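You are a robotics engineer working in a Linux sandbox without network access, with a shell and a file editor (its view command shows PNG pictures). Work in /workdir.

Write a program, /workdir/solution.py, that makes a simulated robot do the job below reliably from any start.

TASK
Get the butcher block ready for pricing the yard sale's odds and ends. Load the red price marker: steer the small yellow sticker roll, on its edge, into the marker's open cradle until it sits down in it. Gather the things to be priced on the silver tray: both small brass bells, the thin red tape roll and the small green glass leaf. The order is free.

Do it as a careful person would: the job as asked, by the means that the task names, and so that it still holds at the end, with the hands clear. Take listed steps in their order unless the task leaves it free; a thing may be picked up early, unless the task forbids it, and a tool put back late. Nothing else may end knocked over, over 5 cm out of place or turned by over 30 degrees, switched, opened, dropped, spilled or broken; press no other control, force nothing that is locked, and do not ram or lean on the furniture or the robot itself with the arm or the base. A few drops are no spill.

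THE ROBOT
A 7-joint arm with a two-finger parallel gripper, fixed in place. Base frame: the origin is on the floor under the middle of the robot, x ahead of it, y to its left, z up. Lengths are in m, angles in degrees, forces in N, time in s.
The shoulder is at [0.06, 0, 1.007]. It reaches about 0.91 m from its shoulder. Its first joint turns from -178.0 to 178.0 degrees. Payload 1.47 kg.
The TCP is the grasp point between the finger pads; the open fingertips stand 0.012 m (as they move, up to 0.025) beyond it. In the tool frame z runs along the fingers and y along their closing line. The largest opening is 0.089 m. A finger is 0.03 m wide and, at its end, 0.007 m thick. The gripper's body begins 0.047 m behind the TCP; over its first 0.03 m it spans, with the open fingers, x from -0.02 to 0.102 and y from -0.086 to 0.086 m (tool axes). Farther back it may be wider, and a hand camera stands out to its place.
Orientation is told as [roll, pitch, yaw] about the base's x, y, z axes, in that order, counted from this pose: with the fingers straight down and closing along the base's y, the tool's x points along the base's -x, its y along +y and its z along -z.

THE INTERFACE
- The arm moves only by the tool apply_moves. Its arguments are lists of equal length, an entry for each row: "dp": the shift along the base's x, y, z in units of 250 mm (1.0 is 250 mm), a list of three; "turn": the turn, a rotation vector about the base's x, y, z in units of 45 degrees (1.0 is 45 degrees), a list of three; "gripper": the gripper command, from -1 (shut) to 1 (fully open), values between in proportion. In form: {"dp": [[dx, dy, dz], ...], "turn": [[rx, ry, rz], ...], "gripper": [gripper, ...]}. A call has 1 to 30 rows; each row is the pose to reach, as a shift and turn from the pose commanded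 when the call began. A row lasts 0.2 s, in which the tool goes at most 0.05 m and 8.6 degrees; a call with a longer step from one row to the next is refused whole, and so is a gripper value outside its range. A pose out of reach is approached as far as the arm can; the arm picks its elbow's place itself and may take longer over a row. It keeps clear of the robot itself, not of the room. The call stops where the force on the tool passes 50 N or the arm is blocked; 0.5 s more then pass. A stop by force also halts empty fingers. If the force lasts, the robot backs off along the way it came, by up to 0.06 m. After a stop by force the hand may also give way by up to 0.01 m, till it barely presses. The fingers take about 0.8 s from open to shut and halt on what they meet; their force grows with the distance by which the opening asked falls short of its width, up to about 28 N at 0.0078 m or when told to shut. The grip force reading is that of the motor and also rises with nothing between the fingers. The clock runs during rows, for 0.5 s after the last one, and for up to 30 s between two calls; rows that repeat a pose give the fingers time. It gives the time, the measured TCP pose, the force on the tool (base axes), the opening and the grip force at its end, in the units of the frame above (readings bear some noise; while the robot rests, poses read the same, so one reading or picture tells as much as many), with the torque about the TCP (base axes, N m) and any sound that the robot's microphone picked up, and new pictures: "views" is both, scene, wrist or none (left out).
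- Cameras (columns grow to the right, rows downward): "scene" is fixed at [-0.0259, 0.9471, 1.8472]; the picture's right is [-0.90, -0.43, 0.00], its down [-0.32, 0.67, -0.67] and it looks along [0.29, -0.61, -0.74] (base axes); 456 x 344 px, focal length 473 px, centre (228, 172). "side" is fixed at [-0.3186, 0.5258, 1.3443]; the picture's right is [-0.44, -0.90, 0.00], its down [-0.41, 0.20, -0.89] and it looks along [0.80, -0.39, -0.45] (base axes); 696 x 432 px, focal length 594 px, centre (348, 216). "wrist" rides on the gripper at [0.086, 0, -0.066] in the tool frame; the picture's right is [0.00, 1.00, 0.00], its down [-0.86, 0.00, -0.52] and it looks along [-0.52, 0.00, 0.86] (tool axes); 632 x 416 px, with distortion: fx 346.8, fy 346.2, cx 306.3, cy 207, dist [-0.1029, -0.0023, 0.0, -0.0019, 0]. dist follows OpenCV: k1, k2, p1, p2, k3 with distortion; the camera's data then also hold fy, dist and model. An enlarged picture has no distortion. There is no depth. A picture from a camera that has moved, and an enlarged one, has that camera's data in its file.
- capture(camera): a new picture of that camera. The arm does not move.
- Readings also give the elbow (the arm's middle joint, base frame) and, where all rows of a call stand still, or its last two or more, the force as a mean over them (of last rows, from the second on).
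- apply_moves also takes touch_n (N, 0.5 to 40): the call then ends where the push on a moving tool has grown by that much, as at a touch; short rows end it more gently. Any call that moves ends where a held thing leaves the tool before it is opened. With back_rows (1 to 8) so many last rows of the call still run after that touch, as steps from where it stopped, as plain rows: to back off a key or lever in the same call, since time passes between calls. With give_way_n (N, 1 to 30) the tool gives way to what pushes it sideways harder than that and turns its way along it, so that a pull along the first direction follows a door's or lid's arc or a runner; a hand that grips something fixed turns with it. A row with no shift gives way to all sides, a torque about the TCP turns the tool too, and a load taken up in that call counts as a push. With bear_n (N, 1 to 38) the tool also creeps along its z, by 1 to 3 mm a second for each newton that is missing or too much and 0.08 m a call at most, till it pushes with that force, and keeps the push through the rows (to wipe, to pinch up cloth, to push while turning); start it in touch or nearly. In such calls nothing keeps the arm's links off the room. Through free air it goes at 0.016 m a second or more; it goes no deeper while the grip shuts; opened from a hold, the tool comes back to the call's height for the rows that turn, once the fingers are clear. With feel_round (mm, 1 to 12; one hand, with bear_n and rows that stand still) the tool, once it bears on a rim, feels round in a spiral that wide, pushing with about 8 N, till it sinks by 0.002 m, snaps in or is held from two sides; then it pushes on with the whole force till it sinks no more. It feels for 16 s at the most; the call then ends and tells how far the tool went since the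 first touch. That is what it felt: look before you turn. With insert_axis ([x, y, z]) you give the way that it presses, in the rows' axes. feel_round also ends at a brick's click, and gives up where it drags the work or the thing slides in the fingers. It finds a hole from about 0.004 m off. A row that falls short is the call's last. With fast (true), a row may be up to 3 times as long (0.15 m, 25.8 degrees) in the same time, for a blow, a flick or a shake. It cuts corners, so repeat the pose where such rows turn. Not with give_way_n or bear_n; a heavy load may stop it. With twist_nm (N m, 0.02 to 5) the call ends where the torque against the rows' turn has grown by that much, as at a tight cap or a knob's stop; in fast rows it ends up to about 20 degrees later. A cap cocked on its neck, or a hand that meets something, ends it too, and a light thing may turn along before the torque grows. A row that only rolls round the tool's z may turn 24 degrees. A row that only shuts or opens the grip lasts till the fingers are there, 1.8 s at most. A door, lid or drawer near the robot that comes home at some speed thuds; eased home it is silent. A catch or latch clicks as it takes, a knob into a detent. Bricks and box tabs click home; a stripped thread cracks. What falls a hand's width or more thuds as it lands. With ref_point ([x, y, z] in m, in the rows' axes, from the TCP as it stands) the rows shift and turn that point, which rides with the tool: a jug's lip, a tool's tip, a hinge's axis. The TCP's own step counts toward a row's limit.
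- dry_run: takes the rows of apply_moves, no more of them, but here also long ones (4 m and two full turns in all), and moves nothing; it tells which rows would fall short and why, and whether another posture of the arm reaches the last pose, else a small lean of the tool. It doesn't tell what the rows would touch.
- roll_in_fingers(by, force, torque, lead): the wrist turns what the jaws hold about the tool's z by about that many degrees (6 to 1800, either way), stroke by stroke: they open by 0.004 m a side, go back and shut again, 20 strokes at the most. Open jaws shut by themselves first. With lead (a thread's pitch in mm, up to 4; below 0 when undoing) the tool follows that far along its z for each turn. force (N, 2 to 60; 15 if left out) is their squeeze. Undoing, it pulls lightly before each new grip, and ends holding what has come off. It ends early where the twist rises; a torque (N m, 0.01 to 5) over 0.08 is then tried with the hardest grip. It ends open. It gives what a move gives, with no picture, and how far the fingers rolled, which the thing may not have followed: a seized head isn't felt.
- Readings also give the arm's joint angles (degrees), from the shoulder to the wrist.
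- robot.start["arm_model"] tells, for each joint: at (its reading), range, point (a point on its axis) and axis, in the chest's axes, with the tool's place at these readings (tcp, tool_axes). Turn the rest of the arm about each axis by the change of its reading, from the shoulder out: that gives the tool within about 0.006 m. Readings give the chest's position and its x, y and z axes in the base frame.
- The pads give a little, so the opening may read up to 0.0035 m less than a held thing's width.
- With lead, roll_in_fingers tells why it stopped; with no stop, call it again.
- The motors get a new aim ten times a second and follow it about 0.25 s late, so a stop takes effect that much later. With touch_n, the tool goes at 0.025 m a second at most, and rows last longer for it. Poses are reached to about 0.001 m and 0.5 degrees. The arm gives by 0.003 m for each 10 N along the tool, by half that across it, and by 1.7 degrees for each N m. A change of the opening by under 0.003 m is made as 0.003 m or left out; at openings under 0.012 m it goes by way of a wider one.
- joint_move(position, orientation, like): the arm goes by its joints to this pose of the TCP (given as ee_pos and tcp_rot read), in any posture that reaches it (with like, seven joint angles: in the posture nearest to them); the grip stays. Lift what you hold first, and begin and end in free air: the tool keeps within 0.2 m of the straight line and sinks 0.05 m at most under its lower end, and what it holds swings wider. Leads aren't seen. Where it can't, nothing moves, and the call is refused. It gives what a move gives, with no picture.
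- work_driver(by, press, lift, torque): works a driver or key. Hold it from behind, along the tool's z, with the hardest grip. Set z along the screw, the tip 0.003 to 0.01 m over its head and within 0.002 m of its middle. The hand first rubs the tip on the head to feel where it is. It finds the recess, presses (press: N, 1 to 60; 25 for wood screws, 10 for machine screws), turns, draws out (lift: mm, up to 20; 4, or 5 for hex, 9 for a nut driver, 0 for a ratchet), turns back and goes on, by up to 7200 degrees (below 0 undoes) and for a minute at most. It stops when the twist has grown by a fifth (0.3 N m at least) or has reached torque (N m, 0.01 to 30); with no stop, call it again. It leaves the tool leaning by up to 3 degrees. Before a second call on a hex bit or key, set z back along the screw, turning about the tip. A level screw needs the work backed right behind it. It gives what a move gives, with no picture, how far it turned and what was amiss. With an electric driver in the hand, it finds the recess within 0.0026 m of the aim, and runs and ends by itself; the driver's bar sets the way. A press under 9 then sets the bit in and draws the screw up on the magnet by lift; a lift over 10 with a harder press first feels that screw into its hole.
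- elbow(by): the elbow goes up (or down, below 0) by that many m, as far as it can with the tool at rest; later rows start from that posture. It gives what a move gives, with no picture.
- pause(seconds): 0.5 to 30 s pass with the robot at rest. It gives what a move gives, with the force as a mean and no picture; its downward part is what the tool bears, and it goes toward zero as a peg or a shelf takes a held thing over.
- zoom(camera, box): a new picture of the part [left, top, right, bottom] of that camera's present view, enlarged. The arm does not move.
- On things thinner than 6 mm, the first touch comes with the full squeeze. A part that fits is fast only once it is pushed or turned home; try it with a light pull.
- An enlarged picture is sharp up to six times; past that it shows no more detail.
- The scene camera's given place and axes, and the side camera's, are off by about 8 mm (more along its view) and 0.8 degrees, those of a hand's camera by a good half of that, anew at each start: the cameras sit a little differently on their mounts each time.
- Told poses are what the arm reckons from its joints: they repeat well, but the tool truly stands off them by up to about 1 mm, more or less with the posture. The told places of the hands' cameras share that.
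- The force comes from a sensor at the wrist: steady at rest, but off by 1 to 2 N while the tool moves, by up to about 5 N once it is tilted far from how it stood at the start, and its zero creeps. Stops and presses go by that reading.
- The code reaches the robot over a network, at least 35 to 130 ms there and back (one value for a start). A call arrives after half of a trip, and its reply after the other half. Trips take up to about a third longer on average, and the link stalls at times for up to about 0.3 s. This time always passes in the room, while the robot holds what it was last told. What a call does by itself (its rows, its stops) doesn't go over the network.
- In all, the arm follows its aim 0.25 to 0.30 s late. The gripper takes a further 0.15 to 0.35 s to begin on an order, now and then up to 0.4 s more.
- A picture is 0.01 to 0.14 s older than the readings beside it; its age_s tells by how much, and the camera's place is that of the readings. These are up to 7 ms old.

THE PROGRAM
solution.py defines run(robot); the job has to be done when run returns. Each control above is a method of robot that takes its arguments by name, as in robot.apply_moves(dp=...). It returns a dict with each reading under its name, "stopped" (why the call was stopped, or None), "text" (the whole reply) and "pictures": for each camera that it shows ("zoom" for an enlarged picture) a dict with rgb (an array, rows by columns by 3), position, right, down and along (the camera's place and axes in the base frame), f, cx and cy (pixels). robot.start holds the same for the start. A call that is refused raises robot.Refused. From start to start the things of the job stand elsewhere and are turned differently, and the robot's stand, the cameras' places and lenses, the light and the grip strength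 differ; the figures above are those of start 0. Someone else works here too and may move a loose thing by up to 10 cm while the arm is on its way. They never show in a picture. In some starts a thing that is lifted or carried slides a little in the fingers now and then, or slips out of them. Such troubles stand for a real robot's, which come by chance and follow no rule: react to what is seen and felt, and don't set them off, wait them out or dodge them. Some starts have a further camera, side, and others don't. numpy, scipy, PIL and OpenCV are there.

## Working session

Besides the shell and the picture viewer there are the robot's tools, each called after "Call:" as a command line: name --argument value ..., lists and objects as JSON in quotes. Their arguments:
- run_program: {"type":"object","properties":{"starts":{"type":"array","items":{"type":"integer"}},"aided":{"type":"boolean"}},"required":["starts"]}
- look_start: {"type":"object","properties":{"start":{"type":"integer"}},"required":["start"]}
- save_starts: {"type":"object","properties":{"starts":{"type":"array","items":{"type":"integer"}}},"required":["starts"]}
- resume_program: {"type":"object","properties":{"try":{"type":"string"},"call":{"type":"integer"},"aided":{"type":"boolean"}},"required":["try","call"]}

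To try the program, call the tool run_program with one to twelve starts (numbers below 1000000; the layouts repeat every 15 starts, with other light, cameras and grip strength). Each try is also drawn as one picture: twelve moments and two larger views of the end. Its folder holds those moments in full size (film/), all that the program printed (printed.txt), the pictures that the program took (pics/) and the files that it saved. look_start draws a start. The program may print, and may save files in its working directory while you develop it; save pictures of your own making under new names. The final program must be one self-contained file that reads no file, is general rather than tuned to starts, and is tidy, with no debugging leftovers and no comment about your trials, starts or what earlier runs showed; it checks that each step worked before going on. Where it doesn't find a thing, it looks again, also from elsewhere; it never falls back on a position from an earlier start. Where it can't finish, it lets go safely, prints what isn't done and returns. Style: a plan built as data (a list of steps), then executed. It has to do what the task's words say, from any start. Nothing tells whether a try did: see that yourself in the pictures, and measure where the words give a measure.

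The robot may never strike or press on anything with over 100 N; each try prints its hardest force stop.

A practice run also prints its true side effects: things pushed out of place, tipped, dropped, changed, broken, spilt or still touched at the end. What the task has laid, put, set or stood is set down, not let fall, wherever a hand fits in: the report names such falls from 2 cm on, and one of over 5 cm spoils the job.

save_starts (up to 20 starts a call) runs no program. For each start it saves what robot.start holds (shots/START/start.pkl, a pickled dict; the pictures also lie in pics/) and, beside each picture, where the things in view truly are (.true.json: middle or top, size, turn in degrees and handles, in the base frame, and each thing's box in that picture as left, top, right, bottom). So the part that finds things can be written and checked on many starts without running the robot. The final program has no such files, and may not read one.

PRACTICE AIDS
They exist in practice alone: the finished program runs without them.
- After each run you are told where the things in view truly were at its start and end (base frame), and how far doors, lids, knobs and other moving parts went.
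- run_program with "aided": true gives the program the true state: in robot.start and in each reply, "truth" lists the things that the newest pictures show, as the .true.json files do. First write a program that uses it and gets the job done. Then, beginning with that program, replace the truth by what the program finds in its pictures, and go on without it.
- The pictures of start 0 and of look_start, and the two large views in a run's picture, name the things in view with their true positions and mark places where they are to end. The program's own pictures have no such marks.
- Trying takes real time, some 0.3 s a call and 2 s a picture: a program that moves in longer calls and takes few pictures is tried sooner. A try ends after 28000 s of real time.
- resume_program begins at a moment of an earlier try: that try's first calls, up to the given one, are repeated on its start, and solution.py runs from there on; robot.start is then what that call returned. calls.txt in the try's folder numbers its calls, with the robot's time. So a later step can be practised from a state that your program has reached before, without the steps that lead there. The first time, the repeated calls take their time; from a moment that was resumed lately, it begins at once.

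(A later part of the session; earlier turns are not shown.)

```bash
cd /workdir; python3 - <<'E'
import json,pickle,glob
import numpy as np
for i in range(15):
    s=pickle.load(open(f'shots/{i}/start.pkl','rb'))
    print('==',i,s['ee_pos'],s['tcp_rot'],s['chest position'],list(s['pictures']), s['joint angles'])
    for c,p in s['pictures'].items(): print('  ',c,p['position'],p['along'],p['f'],p['rgb'].shape, p.get('dist'), p['cx'],p['cy'])
    seen={}
    for f in glob.glob(f'shots/{i}/pics/*.true.json'):
        for t in json.load(open(f))['things']:
            k=(t['name'],tuple(t.get('centre',t.get('top'))))
            seen[k]=t
    for k,t in sorted(seen.items()):
        print('    ',k[0],k[1],t.get('size'),t.get('yaw'),t.get('tilt'),t.get('foot_top_z'))
E
```

```text
== 0 [0.3918, 0.0043, 1.0655] [-0.1, 0.0, 0.0] [0.0, 0.0002, 1.0069] ['scene', 'wrist', 'side'] [82.2, -58.8, -47.6, 123.9, -40.1, 101.0, -136.5]
   scene [-0.0259  0.9471  1.8472] [ 0.2876 -0.6052 -0.7423] 472.6 (344, 456, 3) None 228.0 172.0
   wrist [0.3052 0.0046 1.1314] [ 5.167e-01 -6.000e-04 -8.562e-01] 346.8 (416, 632, 3) [-0.1029 -0.0023  0.     -0.0019  0.    ] 306.3 207.0
   side [-0.3186  0.5258  1.3443] [ 0.8016 -0.3884 -0.4544] 593.5 (432, 696, 3) None 348.0 216.0
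     bird suncatcher (0.597, 0.007, 0.812) [0.13, 0.065, 0.005] 20.0 0 [0.81, 0.815]
     electrical tape roll (0.347, 0.001, 0.895) [0.092, 0.088, 0.012] 0.0 0 [0.889, 0.901]
     hanging rod (0.55, 0.078, 0.809) [0.27, 0.009, 0.009] 3.0 0 [0.805, 0.814]
     leaf suncatcher (0.725, -0.065, 0.812) [0.08, 0.052, 0.005] 30.0 0 [0.81, 0.815]
     masking tape roll (0.343, 0.004, 0.823) [0.116, 0.11, 0.036] 0.0 0 [0.805, 0.841]
     packing tape roll (0.345, 0.006, 0.865) [0.112, 0.107, 0.048] 40.0 0 [0.841, 0.889]
     price dial (0.22, 0.18, 0.847) None None None None
     price marker (0.28, 0.172, 0.842) [0.1, 0.184, 0.075] 0.0 0 [0.805, 0.88]
     price marker cradle (0.28, 0.229, 0.854) [0.034, 0.06] 0.0 None None
     price marker plunger (0.28, 0.16, 0.901) None None None None
     price sticker roll (0.39, 0.26, 0.833) [0.03, 0.057, 0.057] 0.0 0 [0.805, 0.862]
     silver tray (0.36, 0.41, 0.811) [0.22, 0.16, 0.012] 0.0 0 [0.805, 0.817]
     small brass bell (0.514, 0.438, 0.819) [0.032, 0.032, 0.028] 42.0 0 [0.805, 0.833]
     small brass bell (0.65, 0.115, 0.819) [0.032, 0.032, 0.028] 14.0 0 [0.805, 0.833]
     stained glass panel (0.575, -0.008, 0.807) [0.32, 0.137, 0.005] -4.0 0 [0.805, 0.81]
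     wavy table lamp (0.528, 0.176, 1.14) [0.293, 0.293, 0.668] 0.0 1 [0.803, 1.478]
== 1 [0.2908, 0.1346, 1.1012] [0.0, 0.0, 0.0] [-0.0001, 0.0, 1.0069] ['scene', 'wrist', 'side'] [54.5, -42.5, -14.9, 129.0, -10.0, 92.4, -137.0]
   scene [-0.3189  0.9289  1.6424] [ 0.5329 -0.6033 -0.5933] 472.6 (344, 456, 3) None 228.0 172.0
   wrist [0.2047 0.1346 1.1674] [ 0.5166 -0.0012 -0.8562] 346.8 (416, 632, 3) [-0.1029 -0.0023  0.     -0.0019  0.    ] 306.3 207.0
   side [ 0.8549 -0.5917  1.1222] [-0.4764  0.8467 -0.237 ] 560.5 (432, 696, 3) None 348.0 216.0
     bird suncatcher (0.597, 0.007, 0.812) [0.13, 0.065, 0.005] 20.0 0 [0.81, 0.815]
     electrical tape roll (0.347, 0.001, 0.895) [0.092, 0.088, 0.012] 0.0 0 [0.889, 0.901]
     hanging rod (0.55, 0.078, 0.809) [0.27, 0.009, 0.009] 3.0 0 [0.805, 0.814]
     leaf suncatcher (0.725, -0.065, 0.812) [0.08, 0.052, 0.005] 30.0 0 [0.81, 0.815]
     masking tape roll (0.343, 0.004, 0.823) [0.116, 0.11, 0.036] 0.0 0 [0.805, 0.841]
     packing tape roll (0.345, 0.006, 0.865) [0.112, 0.107, 0.048] 40.0 0 [0.841, 0.889]
     price dial (0.22, 0.18, 0.847) None None None None
     price marker (0.28, 0.172, 0.842) [0.1, 0.184, 0.075] 0.0 0 [0.805, 0.88]
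     price marker cradle (0.28, 0.229, 0.854) [0.034, 0.06] 0.0 None None
     price marker plunger (0.28, 0.16, 0.901) None None None None
     price sticker roll (0.39, 0.26, 0.833) [0.03, 0.057, 0.057] 0.0 0 [0.805, 0.862]
     silver tray (0.36, 0.41, 0.811) [0.22, 0.16, 0.012] 0.0 0 [0.805, 0.817]
     small brass bell (0.533, 0.381, 0.819) [0.032, 0.032, 0.028] 164.0 0 [0.805, 0.833]
     small brass bell (0.65, 0.115, 0.819) [0.032, 0.032, 0.028] 14.0 0 [0.805, 0.833]
     wavy table lamp (0.528, 0.176, 1.14) [0.293, 0.293, 0.668] 0.0 1 [0.803, 1.478]
== 2 [0.3501, 0.1748, 1.0669] [0.0, 0.0, 0.1] [0.0002, -0.0001, 1.0069] ['scene', 'wrist', 'side'] [59.7, -29.9, -21.8, 126.1, -10.8, 82.1, -138.0]
   scene [0.7701 0.8251 1.4632] [-0.336  -0.697  -0.6335] 371.4 (344, 456, 3) None 228.0 172.0
   wrist [0.2642 0.175  1.1329] [ 0.5171  0.0024 -0.8559] 346.8 (416, 632, 3) [-0.1029 -0.0023  0.     -0.0019  0.    ] 306.3 207.0
   side [0.0263 0.9119 1.2709] [ 0.4293 -0.8257 -0.366 ] 568.5 (432, 696, 3) None 348.0 216.0
     bird suncatcher (0.597, -0.043, 0.812) [0.13, 0.065, 0.005] 20.0 0 [0.81, 0.815]
     clock box (0.649, 0.241, 0.862) [0.15, 0.085, 0.115] 62.0 0 [0.805, 0.92]
     electrical tape roll (0.347, -0.049, 0.895) [0.092, 0.088, 0.012] 0.0 0 [0.889, 0.901]
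     hanging rod (0.55, 0.028, 0.809) [0.27, 0.009, 0.009] 3.0 0 [0.805, 0.814]
     leaf suncatcher (0.725, -0.115, 0.812) [0.08, 0.052, 0.005] 30.0 0 [0.81, 0.815]
     masking tape roll (0.343, -0.046, 0.823) [0.116, 0.11, 0.036] 0.0 0 [0.805, 0.841]
     packing tape roll (0.345, -0.044, 0.865) [0.112, 0.107, 0.048] 40.0 0 [0.841, 0.889]
     price dial (0.22, 0.13, 0.847) None None None None
     price marker (0.28, 0.122, 0.842) [0.1, 0.184, 0.075] 0.0 0 [0.805, 0.88]
     price marker cradle (0.28, 0.179, 0.854) [0.034, 0.06] 0.0 None None
     price marker plunger (0.28, 0.11, 0.901) None None None None
     price sticker roll (0.39, 0.21, 0.833) [0.03, 0.057, 0.057] 0.0 0 [0.805, 0.862]
     silver tray (0.36, 0.36, 0.811) [0.22, 0.16, 0.012] 0.0 0 [0.805, 0.817]
     small brass bell (0.65, 0.065, 0.819) [0.032, 0.032, 0.028] 14.0 0 [0.805, 0.833]
     small brass bell (0.697, 0.421, 0.819) [0.032, 0.032, 0.028] -140.0 0 [0.805, 0.833]
     wavy table lamp (0.528, 0.126, 1.14) [0.293, 0.293, 0.668] 0.0 1 [0.803, 1.478]
== 3 [0.4519, -0.0437, 1.0747] [0.0, 0.0, 0.0] [0.0, 0.0, 1.0069] ['scene', 'wrist', 'side'] [76.9, -44.0, -56.9, 113.5, -35.7, 93.5, -153.5]
   scene [-0.0726  0.7718  1.4507] [ 0.5325 -0.6231 -0.5729] 416.6 (344, 456, 3) None 228.0 172.0
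   wrist [ 0.366  -0.0439  1.1406] [ 0.5175  0.0014 -0.8556] 346.8 (416, 632, 3) [-0.1029 -0.0023  0.     -0.0019  0.    ] 306.3 207.0
   side [-0.6451  0.5784  1.4236] [ 0.8856 -0.2539 -0.3888] 593.5 (432, 696, 3) None 348.0 216.0
     bird suncatcher (0.647, 0.057, 0.812) [0.13, 0.065, 0.005] 20.0 0 [0.81, 0.815]
     electrical tape roll (0.397, 0.051, 0.895) [0.092, 0.088, 0.012] 0.0 0 [0.889, 0.901]
     hanging rod (0.6, 0.128, 0.809) [0.27, 0.009, 0.009] 3.0 0 [0.805, 0.814]
     leaf suncatcher (0.775, -0.015, 0.812) [0.08, 0.052, 0.005] 30.0 0 [0.81, 0.815]
     masking tape roll (0.393, 0.054, 0.823) [0.116, 0.11, 0.036] 0.0 0 [0.805, 0.841]
     packing tape roll (0.395, 0.056, 0.865) [0.112, 0.107, 0.048] 40.0 0 [0.841, 0.889]
     price dial (0.27, 0.23, 0.847) None None None None
     price marker (0.33, 0.222, 0.842) [0.1, 0.184, 0.075] 0.0 0 [0.805, 0.88]
     price marker cradle (0.33, 0.279, 0.854) [0.034, 0.06] 0.0 None None
     price marker plunger (0.33, 0.21, 0.901) None None None None
     price sticker roll (0.44, 0.31, 0.833) [0.03, 0.057, 0.057] 0.0 0 [0.805, 0.862]
     silver tray (0.382, 0.487, 0.811) [0.22, 0.16, 0.012] 5.0 0 [0.805, 0.817]
     small brass bell (0.569, 0.458, 0.819) [0.032, 0.032, 0.028] 115.0 0 [0.805, 0.833]
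     small brass bell (0.7, 0.165, 0.819) [0.032, 0.032, 0.028] 14.0 0 [0.805, 0.833]
     stained glass panel (0.625, 0.042, 0.807) [0.32, 0.137, 0.005] -4.0 0 [0.805, 0.81]
     wavy table lamp (0.578, 0.226, 1.14) [0.293, 0.293, 0.668] 0.0 1 [0.803, 1.478]
== 4 [0.2463, 0.4229, 1.1616] [-0.1, 0.0, 0.0] [0.0, 0.0001, 1.0069] ['scene', 'wrist', 'side'] [66.1, 0.0, 0.1, 84.8, 0.0, 95.3, -113.7]
   scene [0.8409 0.8305 1.4447] [-0.4231 -0.688  -0.5896] 411.5 (344, 456, 3) None 228.0 172.0
   wrist [0.16   0.4234 1.2275] [ 5.173e-01 -1.000e-04 -8.558e-01] 346.8 (416, 632, 3) [-0.1029 -0.0023  0.     -0.0019  0.    ] 306.3 207.0
   side [-0.335   1.1341  1.2865] [ 0.5796 -0.7653 -0.2799] 593.5 (432, 696, 3) None 348.0 216.0
     electrical tape roll (0.347, 0.051, 0.895) [0.092, 0.088, 0.012] 0.0 0 [0.889, 0.901]
     leaf suncatcher (0.725, -0.015, 0.812) [0.08, 0.052, 0.005] 30.0 0 [0.81, 0.815]
     price dial (0.22, 0.23, 0.847) None None None None
     price marker (0.28, 0.222, 0.842) [0.1, 0.184, 0.075] 0.0 0 [0.805, 0.88]
     price marker cradle (0.28, 0.279, 0.854) [0.034, 0.06] 0.0 None None
     price marker plunger (0.28, 0.21, 0.901) None None None None
     price sticker roll (0.39, 0.31, 0.833) [0.03, 0.057, 0.057] 0.0 0 [0.805, 0.862]
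     silver tray (0.36, 0.46, 0.811) [0.22, 0.16, 0.012] 0.0 0 [0.805, 0.817]
     small brass bell (0.534, 0.452, 0.819) [0.032, 0.032, 0.028] 6.0 0 [0.805, 0.833]
     small brass bell (0.65, 0.165, 0.819) [0.032, 0.032, 0.028] 14.0 0 [0.805, 0.833]
     wavy table lamp (0.528, 0.226, 1.14) [0.293, 0.293, 0.668] 0.0 1 [0.803, 1.478]
== 5 [0.391, -0.0291, 1.1405] [-0.1, 0.0, -0.1] [0.0001, -0.0002, 1.007] ['scene', 'wrist', 'side'] [70.9, -46.7, -42.9, 110.9, -30.9, 104.7, -150.1]
   scene [0.0982 0.6624 1.6629] [ 0.3337 -0.5162 -0.7888] 379.3 (344, 456, 3) None 228.0 172.0
   wrist [ 0.3048 -0.029   1.2061] [ 0.5181 -0.0033 -0.8554] 346.8 (416, 632, 3) [-0.1029 -0.0023  0.     -0.0019  0.    ] 306.3 207.0
   side [-0.2819  0.6931  1.1674] [ 0.7719 -0.5851 -0.2487] 593.5 (432, 696, 3) None 348.0 216.0
     bird suncatcher (0.597, 0.007, 0.812) [0.13, 0.065, 0.005] 20.0 0 [0.81, 0.815]
     electrical tape roll (0.347, 0.001, 0.895) [0.092, 0.088, 0.012] 0.0 0 [0.889, 0.901]
     hanging rod (0.55, 0.078, 0.809) [0.27, 0.009, 0.009] 3.0 0 [0.805, 0.814]
     leaf suncatcher (0.725, -0.065, 0.812) [0.08, 0.052, 0.005] 30.0 0 [0.81, 0.815]
     masking tape roll (0.343, 0.004, 0.823) [0.116, 0.11, 0.036] 0.0 0 [0.805, 0.841]
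     packing tape roll (0.345, 0.006, 0.865) [0.112, 0.107, 0.048] 40.0 0 [0.841, 0.889]
     price dial (0.22, 0.18, 0.847) None None None None
     price marker (0.28, 0.172, 0.842) [0.1, 0.184, 0.075] 0.0 0 [0.805, 0.88]
     price marker cradle (0.28, 0.229, 0.854) [0.034, 0.06] 0.0 None None
     price marker plunger (0.28, 0.16, 0.901) None None None None
     price sticker roll (0.39, 0.26, 0.833) [0.03, 0.057, 0.057] 0.0 0 [0.805, 0.862]
     silver tray (0.36, 0.41, 0.811) [0.22, 0.16, 0.012] 0.0 0 [0.805, 0.817]
     small brass bell (0.65, 0.115, 0.819) [0.032, 0.032, 0.028] 14.0 0 [0.805, 0.833]
     small brass bell (0.666, 0.437, 0.819) [0.032, 0.032, 0.028] -88.0 0 [0.805, 0.833]
     stained glass panel (0.575, -0.008, 0.807) [0.32, 0.137, 0.005] -4.0 0 [0.805, 0.81]
     wavy table lamp (0.528, 0.176, 1.14) [0.293, 0.293, 0.668] 0.0 1 [0.803, 1.478]
== 6 [0.2651, -0.1791, 1.0815] [0.2, -0.1, -0.1] [0.0002, -0.0002, 1.007] ['scene', 'wrist', 'side'] [-45.9, -40.2, 3.0, 132.4, 2.2, 87.8, 136.4]
   scene [ 1.111  -0.4203  1.4873] [-0.674   0.3354 -0.6582] 347.6 (344, 456, 3) None 228.0 172.0
   wrist [ 0.1788 -0.1789  1.1472] [ 0.5185  0.004  -0.8551] 346.8 (416, 632, 3) [-0.1029 -0.0023  0.     -0.0019  0.    ] 306.3 207.0
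   side [0.9637 0.5867 1.2364] [-0.5442 -0.7585 -0.3586] 593.5 (432, 696, 3) None 348.0 216.0
     bird suncatcher (0.307, -0.197, 0.812) [0.13, 0.065, 0.005] -70.0 0 [0.81, 0.815]
     butterfly suncatcher (0.35, -0.363, 0.811) [0.107, 0.206, 0.005] -78.0 4 [0.805, 0.817]
     clock box (0.591, -0.249, 0.862) [0.15, 0.085, 0.115] -28.0 0 [0.805, 0.92]
     electrical tape roll (0.302, 0.053, 0.895) [0.092, 0.088, 0.012] -90.0 0 [0.889, 0.901]
     hanging rod (0.378, -0.15, 0.809) [0.27, 0.009, 0.009] -87.0 0 [0.805, 0.814]
     leaf suncatcher (0.235, -0.325, 0.812) [0.08, 0.052, 0.005] -60.0 0 [0.81, 0.815]
     masking tape roll (0.304, 0.057, 0.823) [0.116, 0.11, 0.036] -90.0 0 [0.805, 0.841]
     packing tape roll (0.306, 0.055, 0.865) [0.112, 0.107, 0.048] -50.0 0 [0.841, 0.889]
     price marker cradle (0.529, 0.12, 0.854) [0.034, 0.06] -90.0 None None
     price marker plunger (0.46, 0.12, 0.901) None None None None
     price sticker roll (0.56, 0.01, 0.833) [0.03, 0.057, 0.057] -90.0 0 [0.805, 0.862]
     silver tray (0.71, 0.04, 0.811) [0.22, 0.16, 0.012] -90.0 0 [0.805, 0.817]
     small brass bell (0.415, -0.25, 0.819) [0.032, 0.032, 0.028] -76.0 0 [0.805, 0.833]
     small brass bell (0.746, -0.341, 0.819) [0.032, 0.032, 0.028] 121.0 0 [0.805, 0.833]
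     stained glass panel (0.292, -0.176, 0.807) [0.32, 0.137, 0.005] -94.0 0 [0.805, 0.81]
     wavy table lamp (0.476, -0.128, 1.14) [0.293, 0.293, 0.668] -90.0 1 [0.803, 1.478]
== 7 [0.2951, 0.1243, 1.085] [-0.1, 0.0, -0.2] [0.0, -0.0001, 1.0069] ['scene', 'wrist', 'side'] [54.1, -43.8, -16.5, 132.2, -11.4, 90.4, -137.8]
   scene [0.6185 0.6859 1.6838] [-0.1802 -0.5103 -0.8409] 388.0 (344, 456, 3) None 228.0 172.0
   wrist [0.2085 0.1245 1.1504] [ 0.5157 -0.0039 -0.8569] 346.8 (416, 632, 3) [-0.1029 -0.0023  0.     -0.0019  0.    ] 306.3 207.0
   side [-0.5227  0.8386  1.4456] [ 0.7517 -0.5219 -0.4031] 593.5 (432, 696, 3) None 348.0 216.0
     bird suncatcher (0.597, 0.007, 0.812) [0.13, 0.065, 0.005] 20.0 0 [0.81, 0.815]
     electrical tape roll (0.347, 0.001, 0.895) [0.092, 0.088, 0.012] 0.0 0 [0.889, 0.901]
     hanging rod (0.55, 0.078, 0.809) [0.27, 0.009, 0.009] 3.0 0 [0.805, 0.814]
     leaf suncatcher (0.725, -0.065, 0.812) [0.08, 0.052, 0.005] 30.0 0 [0.81, 0.815]
     masking tape roll (0.343, 0.004, 0.823) [0.116, 0.11, 0.036] 0.0 0 [0.805, 0.841]
     packing tape roll (0.345, 0.006, 0.865) [0.112, 0.107, 0.048] 40.0 0 [0.841, 0.889]
     price dial (0.22, 0.18, 0.847) None None None None
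     price marker (0.28, 0.172, 0.842) [0.1, 0.184, 0.075] 0.0 0 [0.805, 0.88]
     price marker cradle (0.28, 0.229, 0.854) [0.034, 0.06] 0.0 None None
     price marker plunger (0.28, 0.16, 0.901) None None None None
     price sticker roll (0.39, 0.26, 0.833) [0.03, 0.057, 0.057] 0.0 0 [0.805, 0.862]
     silver tray (0.36, 0.41, 0.811) [0.22, 0.16, 0.012] 0.0 0 [0.805, 0.817]
     small brass bell (0.55, 0.471, 0.819) [0.032, 0.032, 0.028] -44.0 0 [0.805, 0.833]
     small brass bell (0.65, 0.115, 0.819) [0.032, 0.032, 0.028] 14.0 0 [0.805, 0.833]
     stained glass panel (0.575, -0.008, 0.807) [0.32, 0.137, 0.005] -4.0 0 [0.805, 0.81]
     wavy table lamp (0.528, 0.176, 1.14) [0.293, 0.293, 0.668] 0.0 1 [0.803, 1.478]
== 8 [0.3072, 0.0908, 1.0927] [-0.1, 0.1, 0.1] [-0.0, -0.0001, 1.0068] ['scene', 'wrist', 'side'] [59.0, -47.0, -23.1, 130.5, -16.7, 94.1, -138.5]
   scene [0.5687 0.7089 1.663 ] [-0.1482 -0.5526 -0.8202] 405.5 (344, 456, 3) None 228.0 172.0
   wrist [0.2203 0.0905 1.1588] [ 5.179e-01 -7.000e-04 -8.555e-01] 346.8 (416, 632, 3) [-0.1029 -0.0023  0.     -0.0019  0.    ] 306.3 207.0
   side [ 0.5824 -0.6752  1.3477] [-0.1711  0.8539 -0.4914] 536.3 (432, 696, 3) None 348.0 216.0
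     bird suncatcher (0.597, -0.043, 0.812) [0.13, 0.065, 0.005] 20.0 0 [0.81, 0.815]
     electrical tape roll (0.347, -0.049, 0.895) [0.092, 0.088, 0.012] 0.0 0 [0.889, 0.901]
     hanging rod (0.55, 0.028, 0.809) [0.27, 0.009, 0.009] 3.0 0 [0.805, 0.814]
     leaf suncatcher (0.725, -0.115, 0.812) [0.08, 0.052, 0.005] 30.0 0 [0.81, 0.815]
     masking tape roll (0.343, -0.046, 0.823) [0.116, 0.11, 0.036] 0.0 0 [0.805, 0.841]
     packing tape roll (0.345, -0.044, 0.865) [0.112, 0.107, 0.048] 40.0 0 [0.841, 0.889]
     price dial (0.22, 0.13, 0.847) None None None None
     price marker (0.28, 0.122, 0.842) [0.1, 0.184, 0.075] 0.0 0 [0.805, 0.88]
     price marker cradle (0.28, 0.179, 0.854) [0.034, 0.06] 0.0 None None
     price marker plunger (0.28, 0.11, 0.901) None None None None
     price sticker roll (0.39, 0.21, 0.833) [0.03, 0.057, 0.057] 0.0 0 [0.805, 0.862]
     silver tray (0.36, 0.36, 0.811) [0.22, 0.16, 0.012] 0.0 0 [0.805, 0.817]
     small brass bell (0.585, 0.431, 0.819) [0.032, 0.032, 0.028] 55.0 0 [0.805, 0.833]
     small brass bell (0.65, 0.065, 0.819) [0.032, 0.032, 0.028] 14.0 0 [0.805, 0.833]
     stained glass panel (0.575, -0.058, 0.807) [0.32, 0.137, 0.005] -4.0 0 [0.805, 0.81]
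     wavy table lamp (0.528, 0.126, 1.14) [0.293, 0.293, 0.668] 0.0 1 [0.803, 1.478]
== 9 [0.2014, 0.3588, 1.1669] [0.1, 0.0, -0.1] [0.0001, -0.0001, 1.007] ['scene', 'wrist', 'side'] [67.7, -14.8, 0.6, 99.3, 0.2, 95.5, -111.6]
   scene [0.1801 1.1207 1.7404] [ 0.1659 -0.7423 -0.6492] 472.6 (344, 456, 3) None 228.0 172.0
   wrist [0.1146 0.3591 1.2331] [ 0.5166  0.0013 -0.8562] 346.8 (416, 632, 3) [-0.1029 -0.0023  0.     -0.0019  0.    ] 306.3 207.0
   side [-0.2183  0.7111  1.3047] [ 0.6742 -0.5912 -0.4427] 593.5 (432, 696, 3) None 348.0 216.0
     electrical tape roll (0.347, 0.001, 0.895) [0.092, 0.088, 0.012] 0.0 0 [0.889, 0.901]
     leaf suncatcher (0.725, -0.065, 0.812) [0.08, 0.052, 0.005] 30.0 0 [0.81, 0.815]
     price dial (0.22, 0.18, 0.847) None None None None
     price marker (0.28, 0.172, 0.842) [0.1, 0.184, 0.075] 0.0 0 [0.805, 0.88]
     price marker cradle (0.28, 0.229, 0.854) [0.034, 0.06] 0.0 None None
     price marker plunger (0.28, 0.16, 0.901) None None None None
     price sticker roll (0.39, 0.26, 0.833) [0.03, 0.057, 0.057] 0.0 0 [0.805, 0.862]
     silver tray (0.36, 0.41, 0.811) [0.22, 0.16, 0.012] 0.0 0 [0.805, 0.817]
     small brass bell (0.65, 0.115, 0.819) [0.032, 0.032, 0.028] 14.0 0 [0.805, 0.833]
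     small brass bell (0.653, 0.425, 0.819) [0.032, 0.032, 0.028] 33.0 0 [0.805, 0.833]
     wavy table lamp (0.528, 0.176, 1.14) [0.293, 0.293, 0.668] 0.0 1 [0.803, 1.478]
== 10 [0.3157, 0.0552, 1.1751] [0.0, 0.0, 0.0] [-0.0001, 0.0002, 1.007] ['scene', 'wrist', 'side'] [62.6, -44.3, -25.3, 113.3, -18.3, 107.3, -141.7]
   scene [0.6553 0.666  1.6881] [-0.2051 -0.5255 -0.8257] 389.5 (344, 456, 3) None 228.0 172.0
   wrist [0.2293 0.0546 1.2409] [ 5.187e-01  2.000e-04 -8.550e-01] 346.8 (416, 632, 3) [-0.1029 -0.0023  0.     -0.0019  0.    ] 306.3 207.0
   side [-0.3282  1.0732  1.3947] [ 0.5701 -0.7392 -0.3585] 593.5 (432, 696, 3) None 348.0 216.0
     electrical tape roll (0.347, -0.049, 0.895) [0.092, 0.088, 0.012] 0.0 0 [0.889, 0.901]
     hanging rod (0.55, 0.028, 0.809) [0.27, 0.009, 0.009] 3.0 0 [0.805, 0.814]
     leaf suncatcher (0.725, -0.115, 0.812) [0.08, 0.052, 0.005] 30.0 0 [0.81, 0.815]
     masking tape roll (0.343, -0.046, 0.823) [0.116, 0.11, 0.036] 0.0 0 [0.805, 0.841]
     packing tape roll (0.345, -0.044, 0.865) [0.112, 0.107, 0.048] 40.0 0 [0.841, 0.889]
     price dial (0.22, 0.13, 0.847) None None None None
     price marker (0.28, 0.122, 0.842) [0.1, 0.184, 0.075] 0.0 0 [0.805, 0.88]
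     price marker cradle (0.28, 0.179, 0.854) [0.034, 0.06] 0.0 None None
     price marker plunger (0.28, 0.11, 0.901) None None None None
     price sticker roll (0.39, 0.21, 0.833) [0.03, 0.057, 0.057] 0.0 0 [0.805, 0.862]
     silver tray (0.397, 0.384, 0.811) [0.22, 0.16, 0.012] -7.0 0 [0.805, 0.817]
     small brass bell (0.588, 0.415, 0.819) [0.032, 0.032, 0.028] -156.0 0 [0.805, 0.833]
     small brass bell (0.65, 0.065, 0.819) [0.032, 0.032, 0.028] 14.0 0 [0.805, 0.833]
     wavy table lamp (0.528, 0.126, 1.14) [0.293, 0.293, 0.668] 0.0 1 [0.803, 1.478]
== 11 [0.3433, 0.1887, 1.1559] [-0.1, 0.0, 0.0] [-0.0003, -0.0001, 1.0071] ['scene', 'wrist', 'side'] [57.2, -25.2, -16.6, 108.8, -7.1, 95.5, -138.6]
   scene [ 0.8864 -0.4531  1.5266] [-0.4175  0.5864 -0.6941] 364.1 (344, 456, 3) None 228.0 172.0
   wrist [0.2564 0.189  1.2218] [ 0.517  -0.001  -0.8559] 346.8 (416, 632, 3) [-0.1029 -0.0023  0.     -0.0019  0.    ] 306.3 207.0
   side [-0.059   0.7657  1.3585] [ 0.547  -0.6933 -0.4692] 593.5 (432, 696, 3) None 348.0 216.0
     electrical tape roll (0.397, -0.049, 0.895) [0.092, 0.088, 0.012] 0.0 0 [0.889, 0.901]
     leaf suncatcher (0.775, -0.115, 0.812) [0.08, 0.052, 0.005] 30.0 0 [0.81, 0.815]
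     masking tape roll (0.393, -0.046, 0.823) [0.116, 0.11, 0.036] 0.0 0 [0.805, 0.841]
     packing tape roll (0.395, -0.044, 0.865) [0.112, 0.107, 0.048] 40.0 0 [0.841, 0.889]
     price dial (0.27, 0.13, 0.847) None None None None
     price marker (0.33, 0.122, 0.842) [0.1, 0.184, 0.075] 0.0 0 [0.805, 0.88]
     price marker cradle (0.33, 0.179, 0.854) [0.034, 0.06] 0.0 None None
     price marker plunger (0.33, 0.11, 0.901) None None None None
     price sticker roll (0.44, 0.21, 0.833) [0.03, 0.057, 0.057] 0.0 0 [0.805, 0.862]
     silver tray (0.41, 0.36, 0.811) [0.22, 0.16, 0.012] 0.0 0 [0.805, 0.817]
     small brass bell (0.641, 0.414, 0.819) [0.032, 0.032, 0.028] 30.0 0 [0.805, 0.833]
     small brass bell (0.7, 0.065, 0.819) [0.032, 0.032, 0.028] 14.0 0 [0.805, 0.833]
     wavy table lamp (0.578, 0.126, 1.14) [0.293, 0.293, 0.668] 0.0 1 [0.803, 1.478]
== 12 [0.3067, 0.0918, 1.0936] [-0.1, 0.0, 0.1] [0.0, -0.0001, 1.0071] ['scene', 'wrist', 'side'] [59.1, -47.0, -23.0, 130.4, -16.7, 94.1, -138.3]
   scene [0.4182 0.755  1.6334] [-0.0613 -0.6019 -0.7962] 464.6 (344, 456, 3) None 228.0 172.0
   wrist [0.2204 0.0912 1.1598] [ 5.168e-01 -8.000e-04 -8.561e-01] 346.8 (416, 632, 3) [-0.1029 -0.0023  0.     -0.0019  0.    ] 306.3 207.0
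   side [-0.6152  0.7863  1.2573] [ 0.8191 -0.5176 -0.2474] 593.5 (432, 696, 3) None 348.0 216.0
     bird suncatcher (0.597, -0.043, 0.812) [0.13, 0.065, 0.005] 20.0 0 [0.81, 0.815]
     electrical tape roll (0.347, -0.049, 0.895) [0.092, 0.088, 0.012] 0.0 0 [0.889, 0.901]
     hanging rod (0.55, 0.028, 0.809) [0.27, 0.009, 0.009] 3.0 0 [0.805, 0.814]
     leaf suncatcher (0.725, -0.115, 0.812) [0.08, 0.052, 0.005] 30.0 0 [0.81, 0.815]
     masking tape roll (0.343, -0.046, 0.823) [0.116, 0.11, 0.036] 0.0 0 [0.805, 0.841]
     packing tape roll (0.345, -0.044, 0.865) [0.112, 0.107, 0.048] 40.0 0 [0.841, 0.889]
     price dial (0.22, 0.13, 0.847) None None None None
     price marker (0.28, 0.122, 0.842) [0.1, 0.184, 0.075] 0.0 0 [0.805, 0.88]
     price marker cradle (0.28, 0.179, 0.854) [0.034, 0.06] 0.0 None None
     price marker plunger (0.28, 0.11, 0.901) None None None None
     price sticker roll (0.39, 0.21, 0.833) [0.03, 0.057, 0.057] 0.0 0 [0.805, 0.862]
     silver tray (0.36, 0.36, 0.811) [0.22, 0.16, 0.012] 0.0 0 [0.805, 0.817]
     small brass bell (0.531, 0.358, 0.819) [0.032, 0.032, 0.028] 96.0 0 [0.805, 0.833]
     small brass bell (0.65, 0.065, 0.819) [0.032, 0.032, 0.028] 14.0 0 [0.805, 0.833]
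     stained glass panel (0.575, -0.058, 0.807) [0.32, 0.137, 0.005] -4.0 0 [0.805, 0.81]
     wavy table lamp (0.528, 0.126, 1.14) [0.293, 0.293, 0.668] 0.0 1 [0.803, 1.478]
== 13 [0.4385, -0.1466, 1.1564] [0.1, 0.1, -0.1] [-0.0002, 0.0001, 1.0068] ['scene', 'wrist', 'side'] [-43.0, -12.1, 18.4, 97.8, 3.9, 93.8, 155.3]
   scene [-0.2769  0.9655  1.5934] [ 0.5668 -0.6447 -0.513 ] 472.6 (344, 456, 3) None 228.0 172.0
   wrist [ 0.3523 -0.1463  1.2222] [ 0.5155  0.0014 -0.8568] 346.8 (416, 632, 3) [-0.1029 -0.0023  0.     -0.0019  0.    ] 306.3 207.0
   side [0.925  0.8786 1.2573] [-0.4763 -0.7962 -0.3732] 566.8 (432, 696, 3) None 348.0 216.0
     bird suncatcher (0.647, 0.007, 0.812) [0.13, 0.065, 0.005] 20.0 0 [0.81, 0.815]
     electrical tape roll (0.397, 0.001, 0.895) [0.092, 0.088, 0.012] 0.0 0 [0.889, 0.901]
     hanging rod (0.6, 0.078, 0.809) [0.27, 0.009, 0.009] 3.0 0 [0.805, 0.814]
     leaf suncatcher (0.775, -0.065, 0.812) [0.08, 0.052, 0.005] 30.0 0 [0.81, 0.815]
     masking tape roll (0.393, 0.004, 0.823) [0.116, 0.11, 0.036] 0.0 0 [0.805, 0.841]
     packing tape roll (0.395, 0.006, 0.865) [0.112, 0.107, 0.048] 40.0 0 [0.841, 0.889]
     price marker cradle (0.33, 0.229, 0.854) [0.034, 0.06] 0.0 None None
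     price marker plunger (0.33, 0.16, 0.901) None None None None
     price sticker roll (0.44, 0.26, 0.833) [0.03, 0.057, 0.057] 0.0 0 [0.805, 0.862]
     silver tray (0.41, 0.41, 0.811) [0.22, 0.16, 0.012] 0.0 0 [0.805, 0.817]
     small brass bell (0.563, 0.441, 0.819) [0.032, 0.032, 0.028] -51.0 0 [0.805, 0.833]
     small brass bell (0.7, 0.115, 0.819) [0.032, 0.032, 0.028] 14.0 0 [0.805, 0.833]
     stained glass panel (0.625, -0.008, 0.807) [0.32, 0.137, 0.005] -4.0 0 [0.805, 0.81]
     wavy table lamp (0.578, 0.176, 1.14) [0.293, 0.293, 0.668] 0.0 1 [0.803, 1.478]
== 14 [0.446, -0.0991, 1.1128] [0.0, 0.0, 0.0] [0.0001, 0.0002, 1.0069] ['scene', 'wrist', 'side'] [-42.0, -16.3, 22.9, 108.3, 6.3, 86.8, 159.8]
   scene [0.103  0.8904 1.4312] [ 0.3823 -0.7552 -0.5325] 386.8 (344, 456, 3) None 228.0 172.0
   wrist [ 0.3596 -0.0993  1.1789] [ 5.193e-01  3.000e-04 -8.547e-01] 346.8 (416, 632, 3) [-0.1029 -0.0023  0.     -0.0019  0.    ] 306.3 207.0
   side [-0.4525  1.0137  1.2133] [ 0.7322 -0.6501 -0.203 ] 593.5 (432, 696, 3) None 348.0 216.0
     bird suncatcher (0.647, 0.007, 0.812) [0.13, 0.065, 0.005] 20.0 0 [0.81, 0.815]
     electrical tape roll (0.397, 0.001, 0.895) [0.092, 0.088, 0.012] 0.0 0 [0.889, 0.901]
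     hanging rod (0.6, 0.078, 0.809) [0.27, 0.009, 0.009] 3.0 0 [0.805, 0.814]
     leaf suncatcher (0.775, -0.065, 0.812) [0.08, 0.052, 0.005] 30.0 0 [0.81, 0.815]
     masking tape roll (0.393, 0.004, 0.823) [0.116, 0.11, 0.036] 0.0 0 [0.805, 0.841]
     packing tape roll (0.395, 0.006, 0.865) [0.112, 0.107, 0.048] 40.0 0 [0.841, 0.889]
     price dial (0.27, 0.18, 0.847) None None None None
     price marker (0.33, 0.172, 0.842) [0.1, 0.184, 0.075] 0.0 0 [0.805, 0.88]
     price marker cradle (0.33, 0.229, 0.854) [0.034, 0.06] 0.0 None None
     price marker plunger (0.33, 0.16, 0.901) None None None None
     price sticker roll (0.44, 0.26, 0.833) [0.03, 0.057, 0.057] 0.0 0 [0.805, 0.862]
     silver tray (0.465, 0.446, 0.811) [0.22, 0.16, 0.012] -178.0 0 [0.805, 0.817]
     small brass bell (0.7, 0.115, 0.819) [0.032, 0.032, 0.028] 14.0 0 [0.805, 0.833]
     small brass bell (0.723, 0.444, 0.819) [0.032, 0.032, 0.028] 106.0 0 [0.805, 0.833]
     stained glass panel (0.625, -0.008, 0.807) [0.32, 0.137, 0.005] -4.0 0 [0.805, 0.81]
     wavy table lamp (0.578, 0.176, 1.14) [0.293, 0.293, 0.668] 0.0 1 [0.803, 1.478]
```

```bash
cd /workdir; mkdir -p v; python3 - <<'E'
import cv2,numpy as np,os
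for c in ['scene','wrist']:
  for part,rng in enumerate([range(0,8),range(8,15)]):
    ims=[cv2.imread(f'shots/{i}/pics/000_{c}.png') for i in rng]
    ims=[cv2.resize(im,(632,416) if c=='wrist' else (570,430)) for im in ims]
    for i,im in zip(rng,ims): cv2.putText(im,str(i),(5,25),0,1,(0,255,255),2)
    while len(ims)%3: ims.append(np.zeros_like(ims[0]))
    cv2.imwrite(f'v/{c}{part}.png',np.vstack([np.hstack(ims[j:j+3]) for j in range(0,len(ims),3)]))
E
```

```text
(no output)
```

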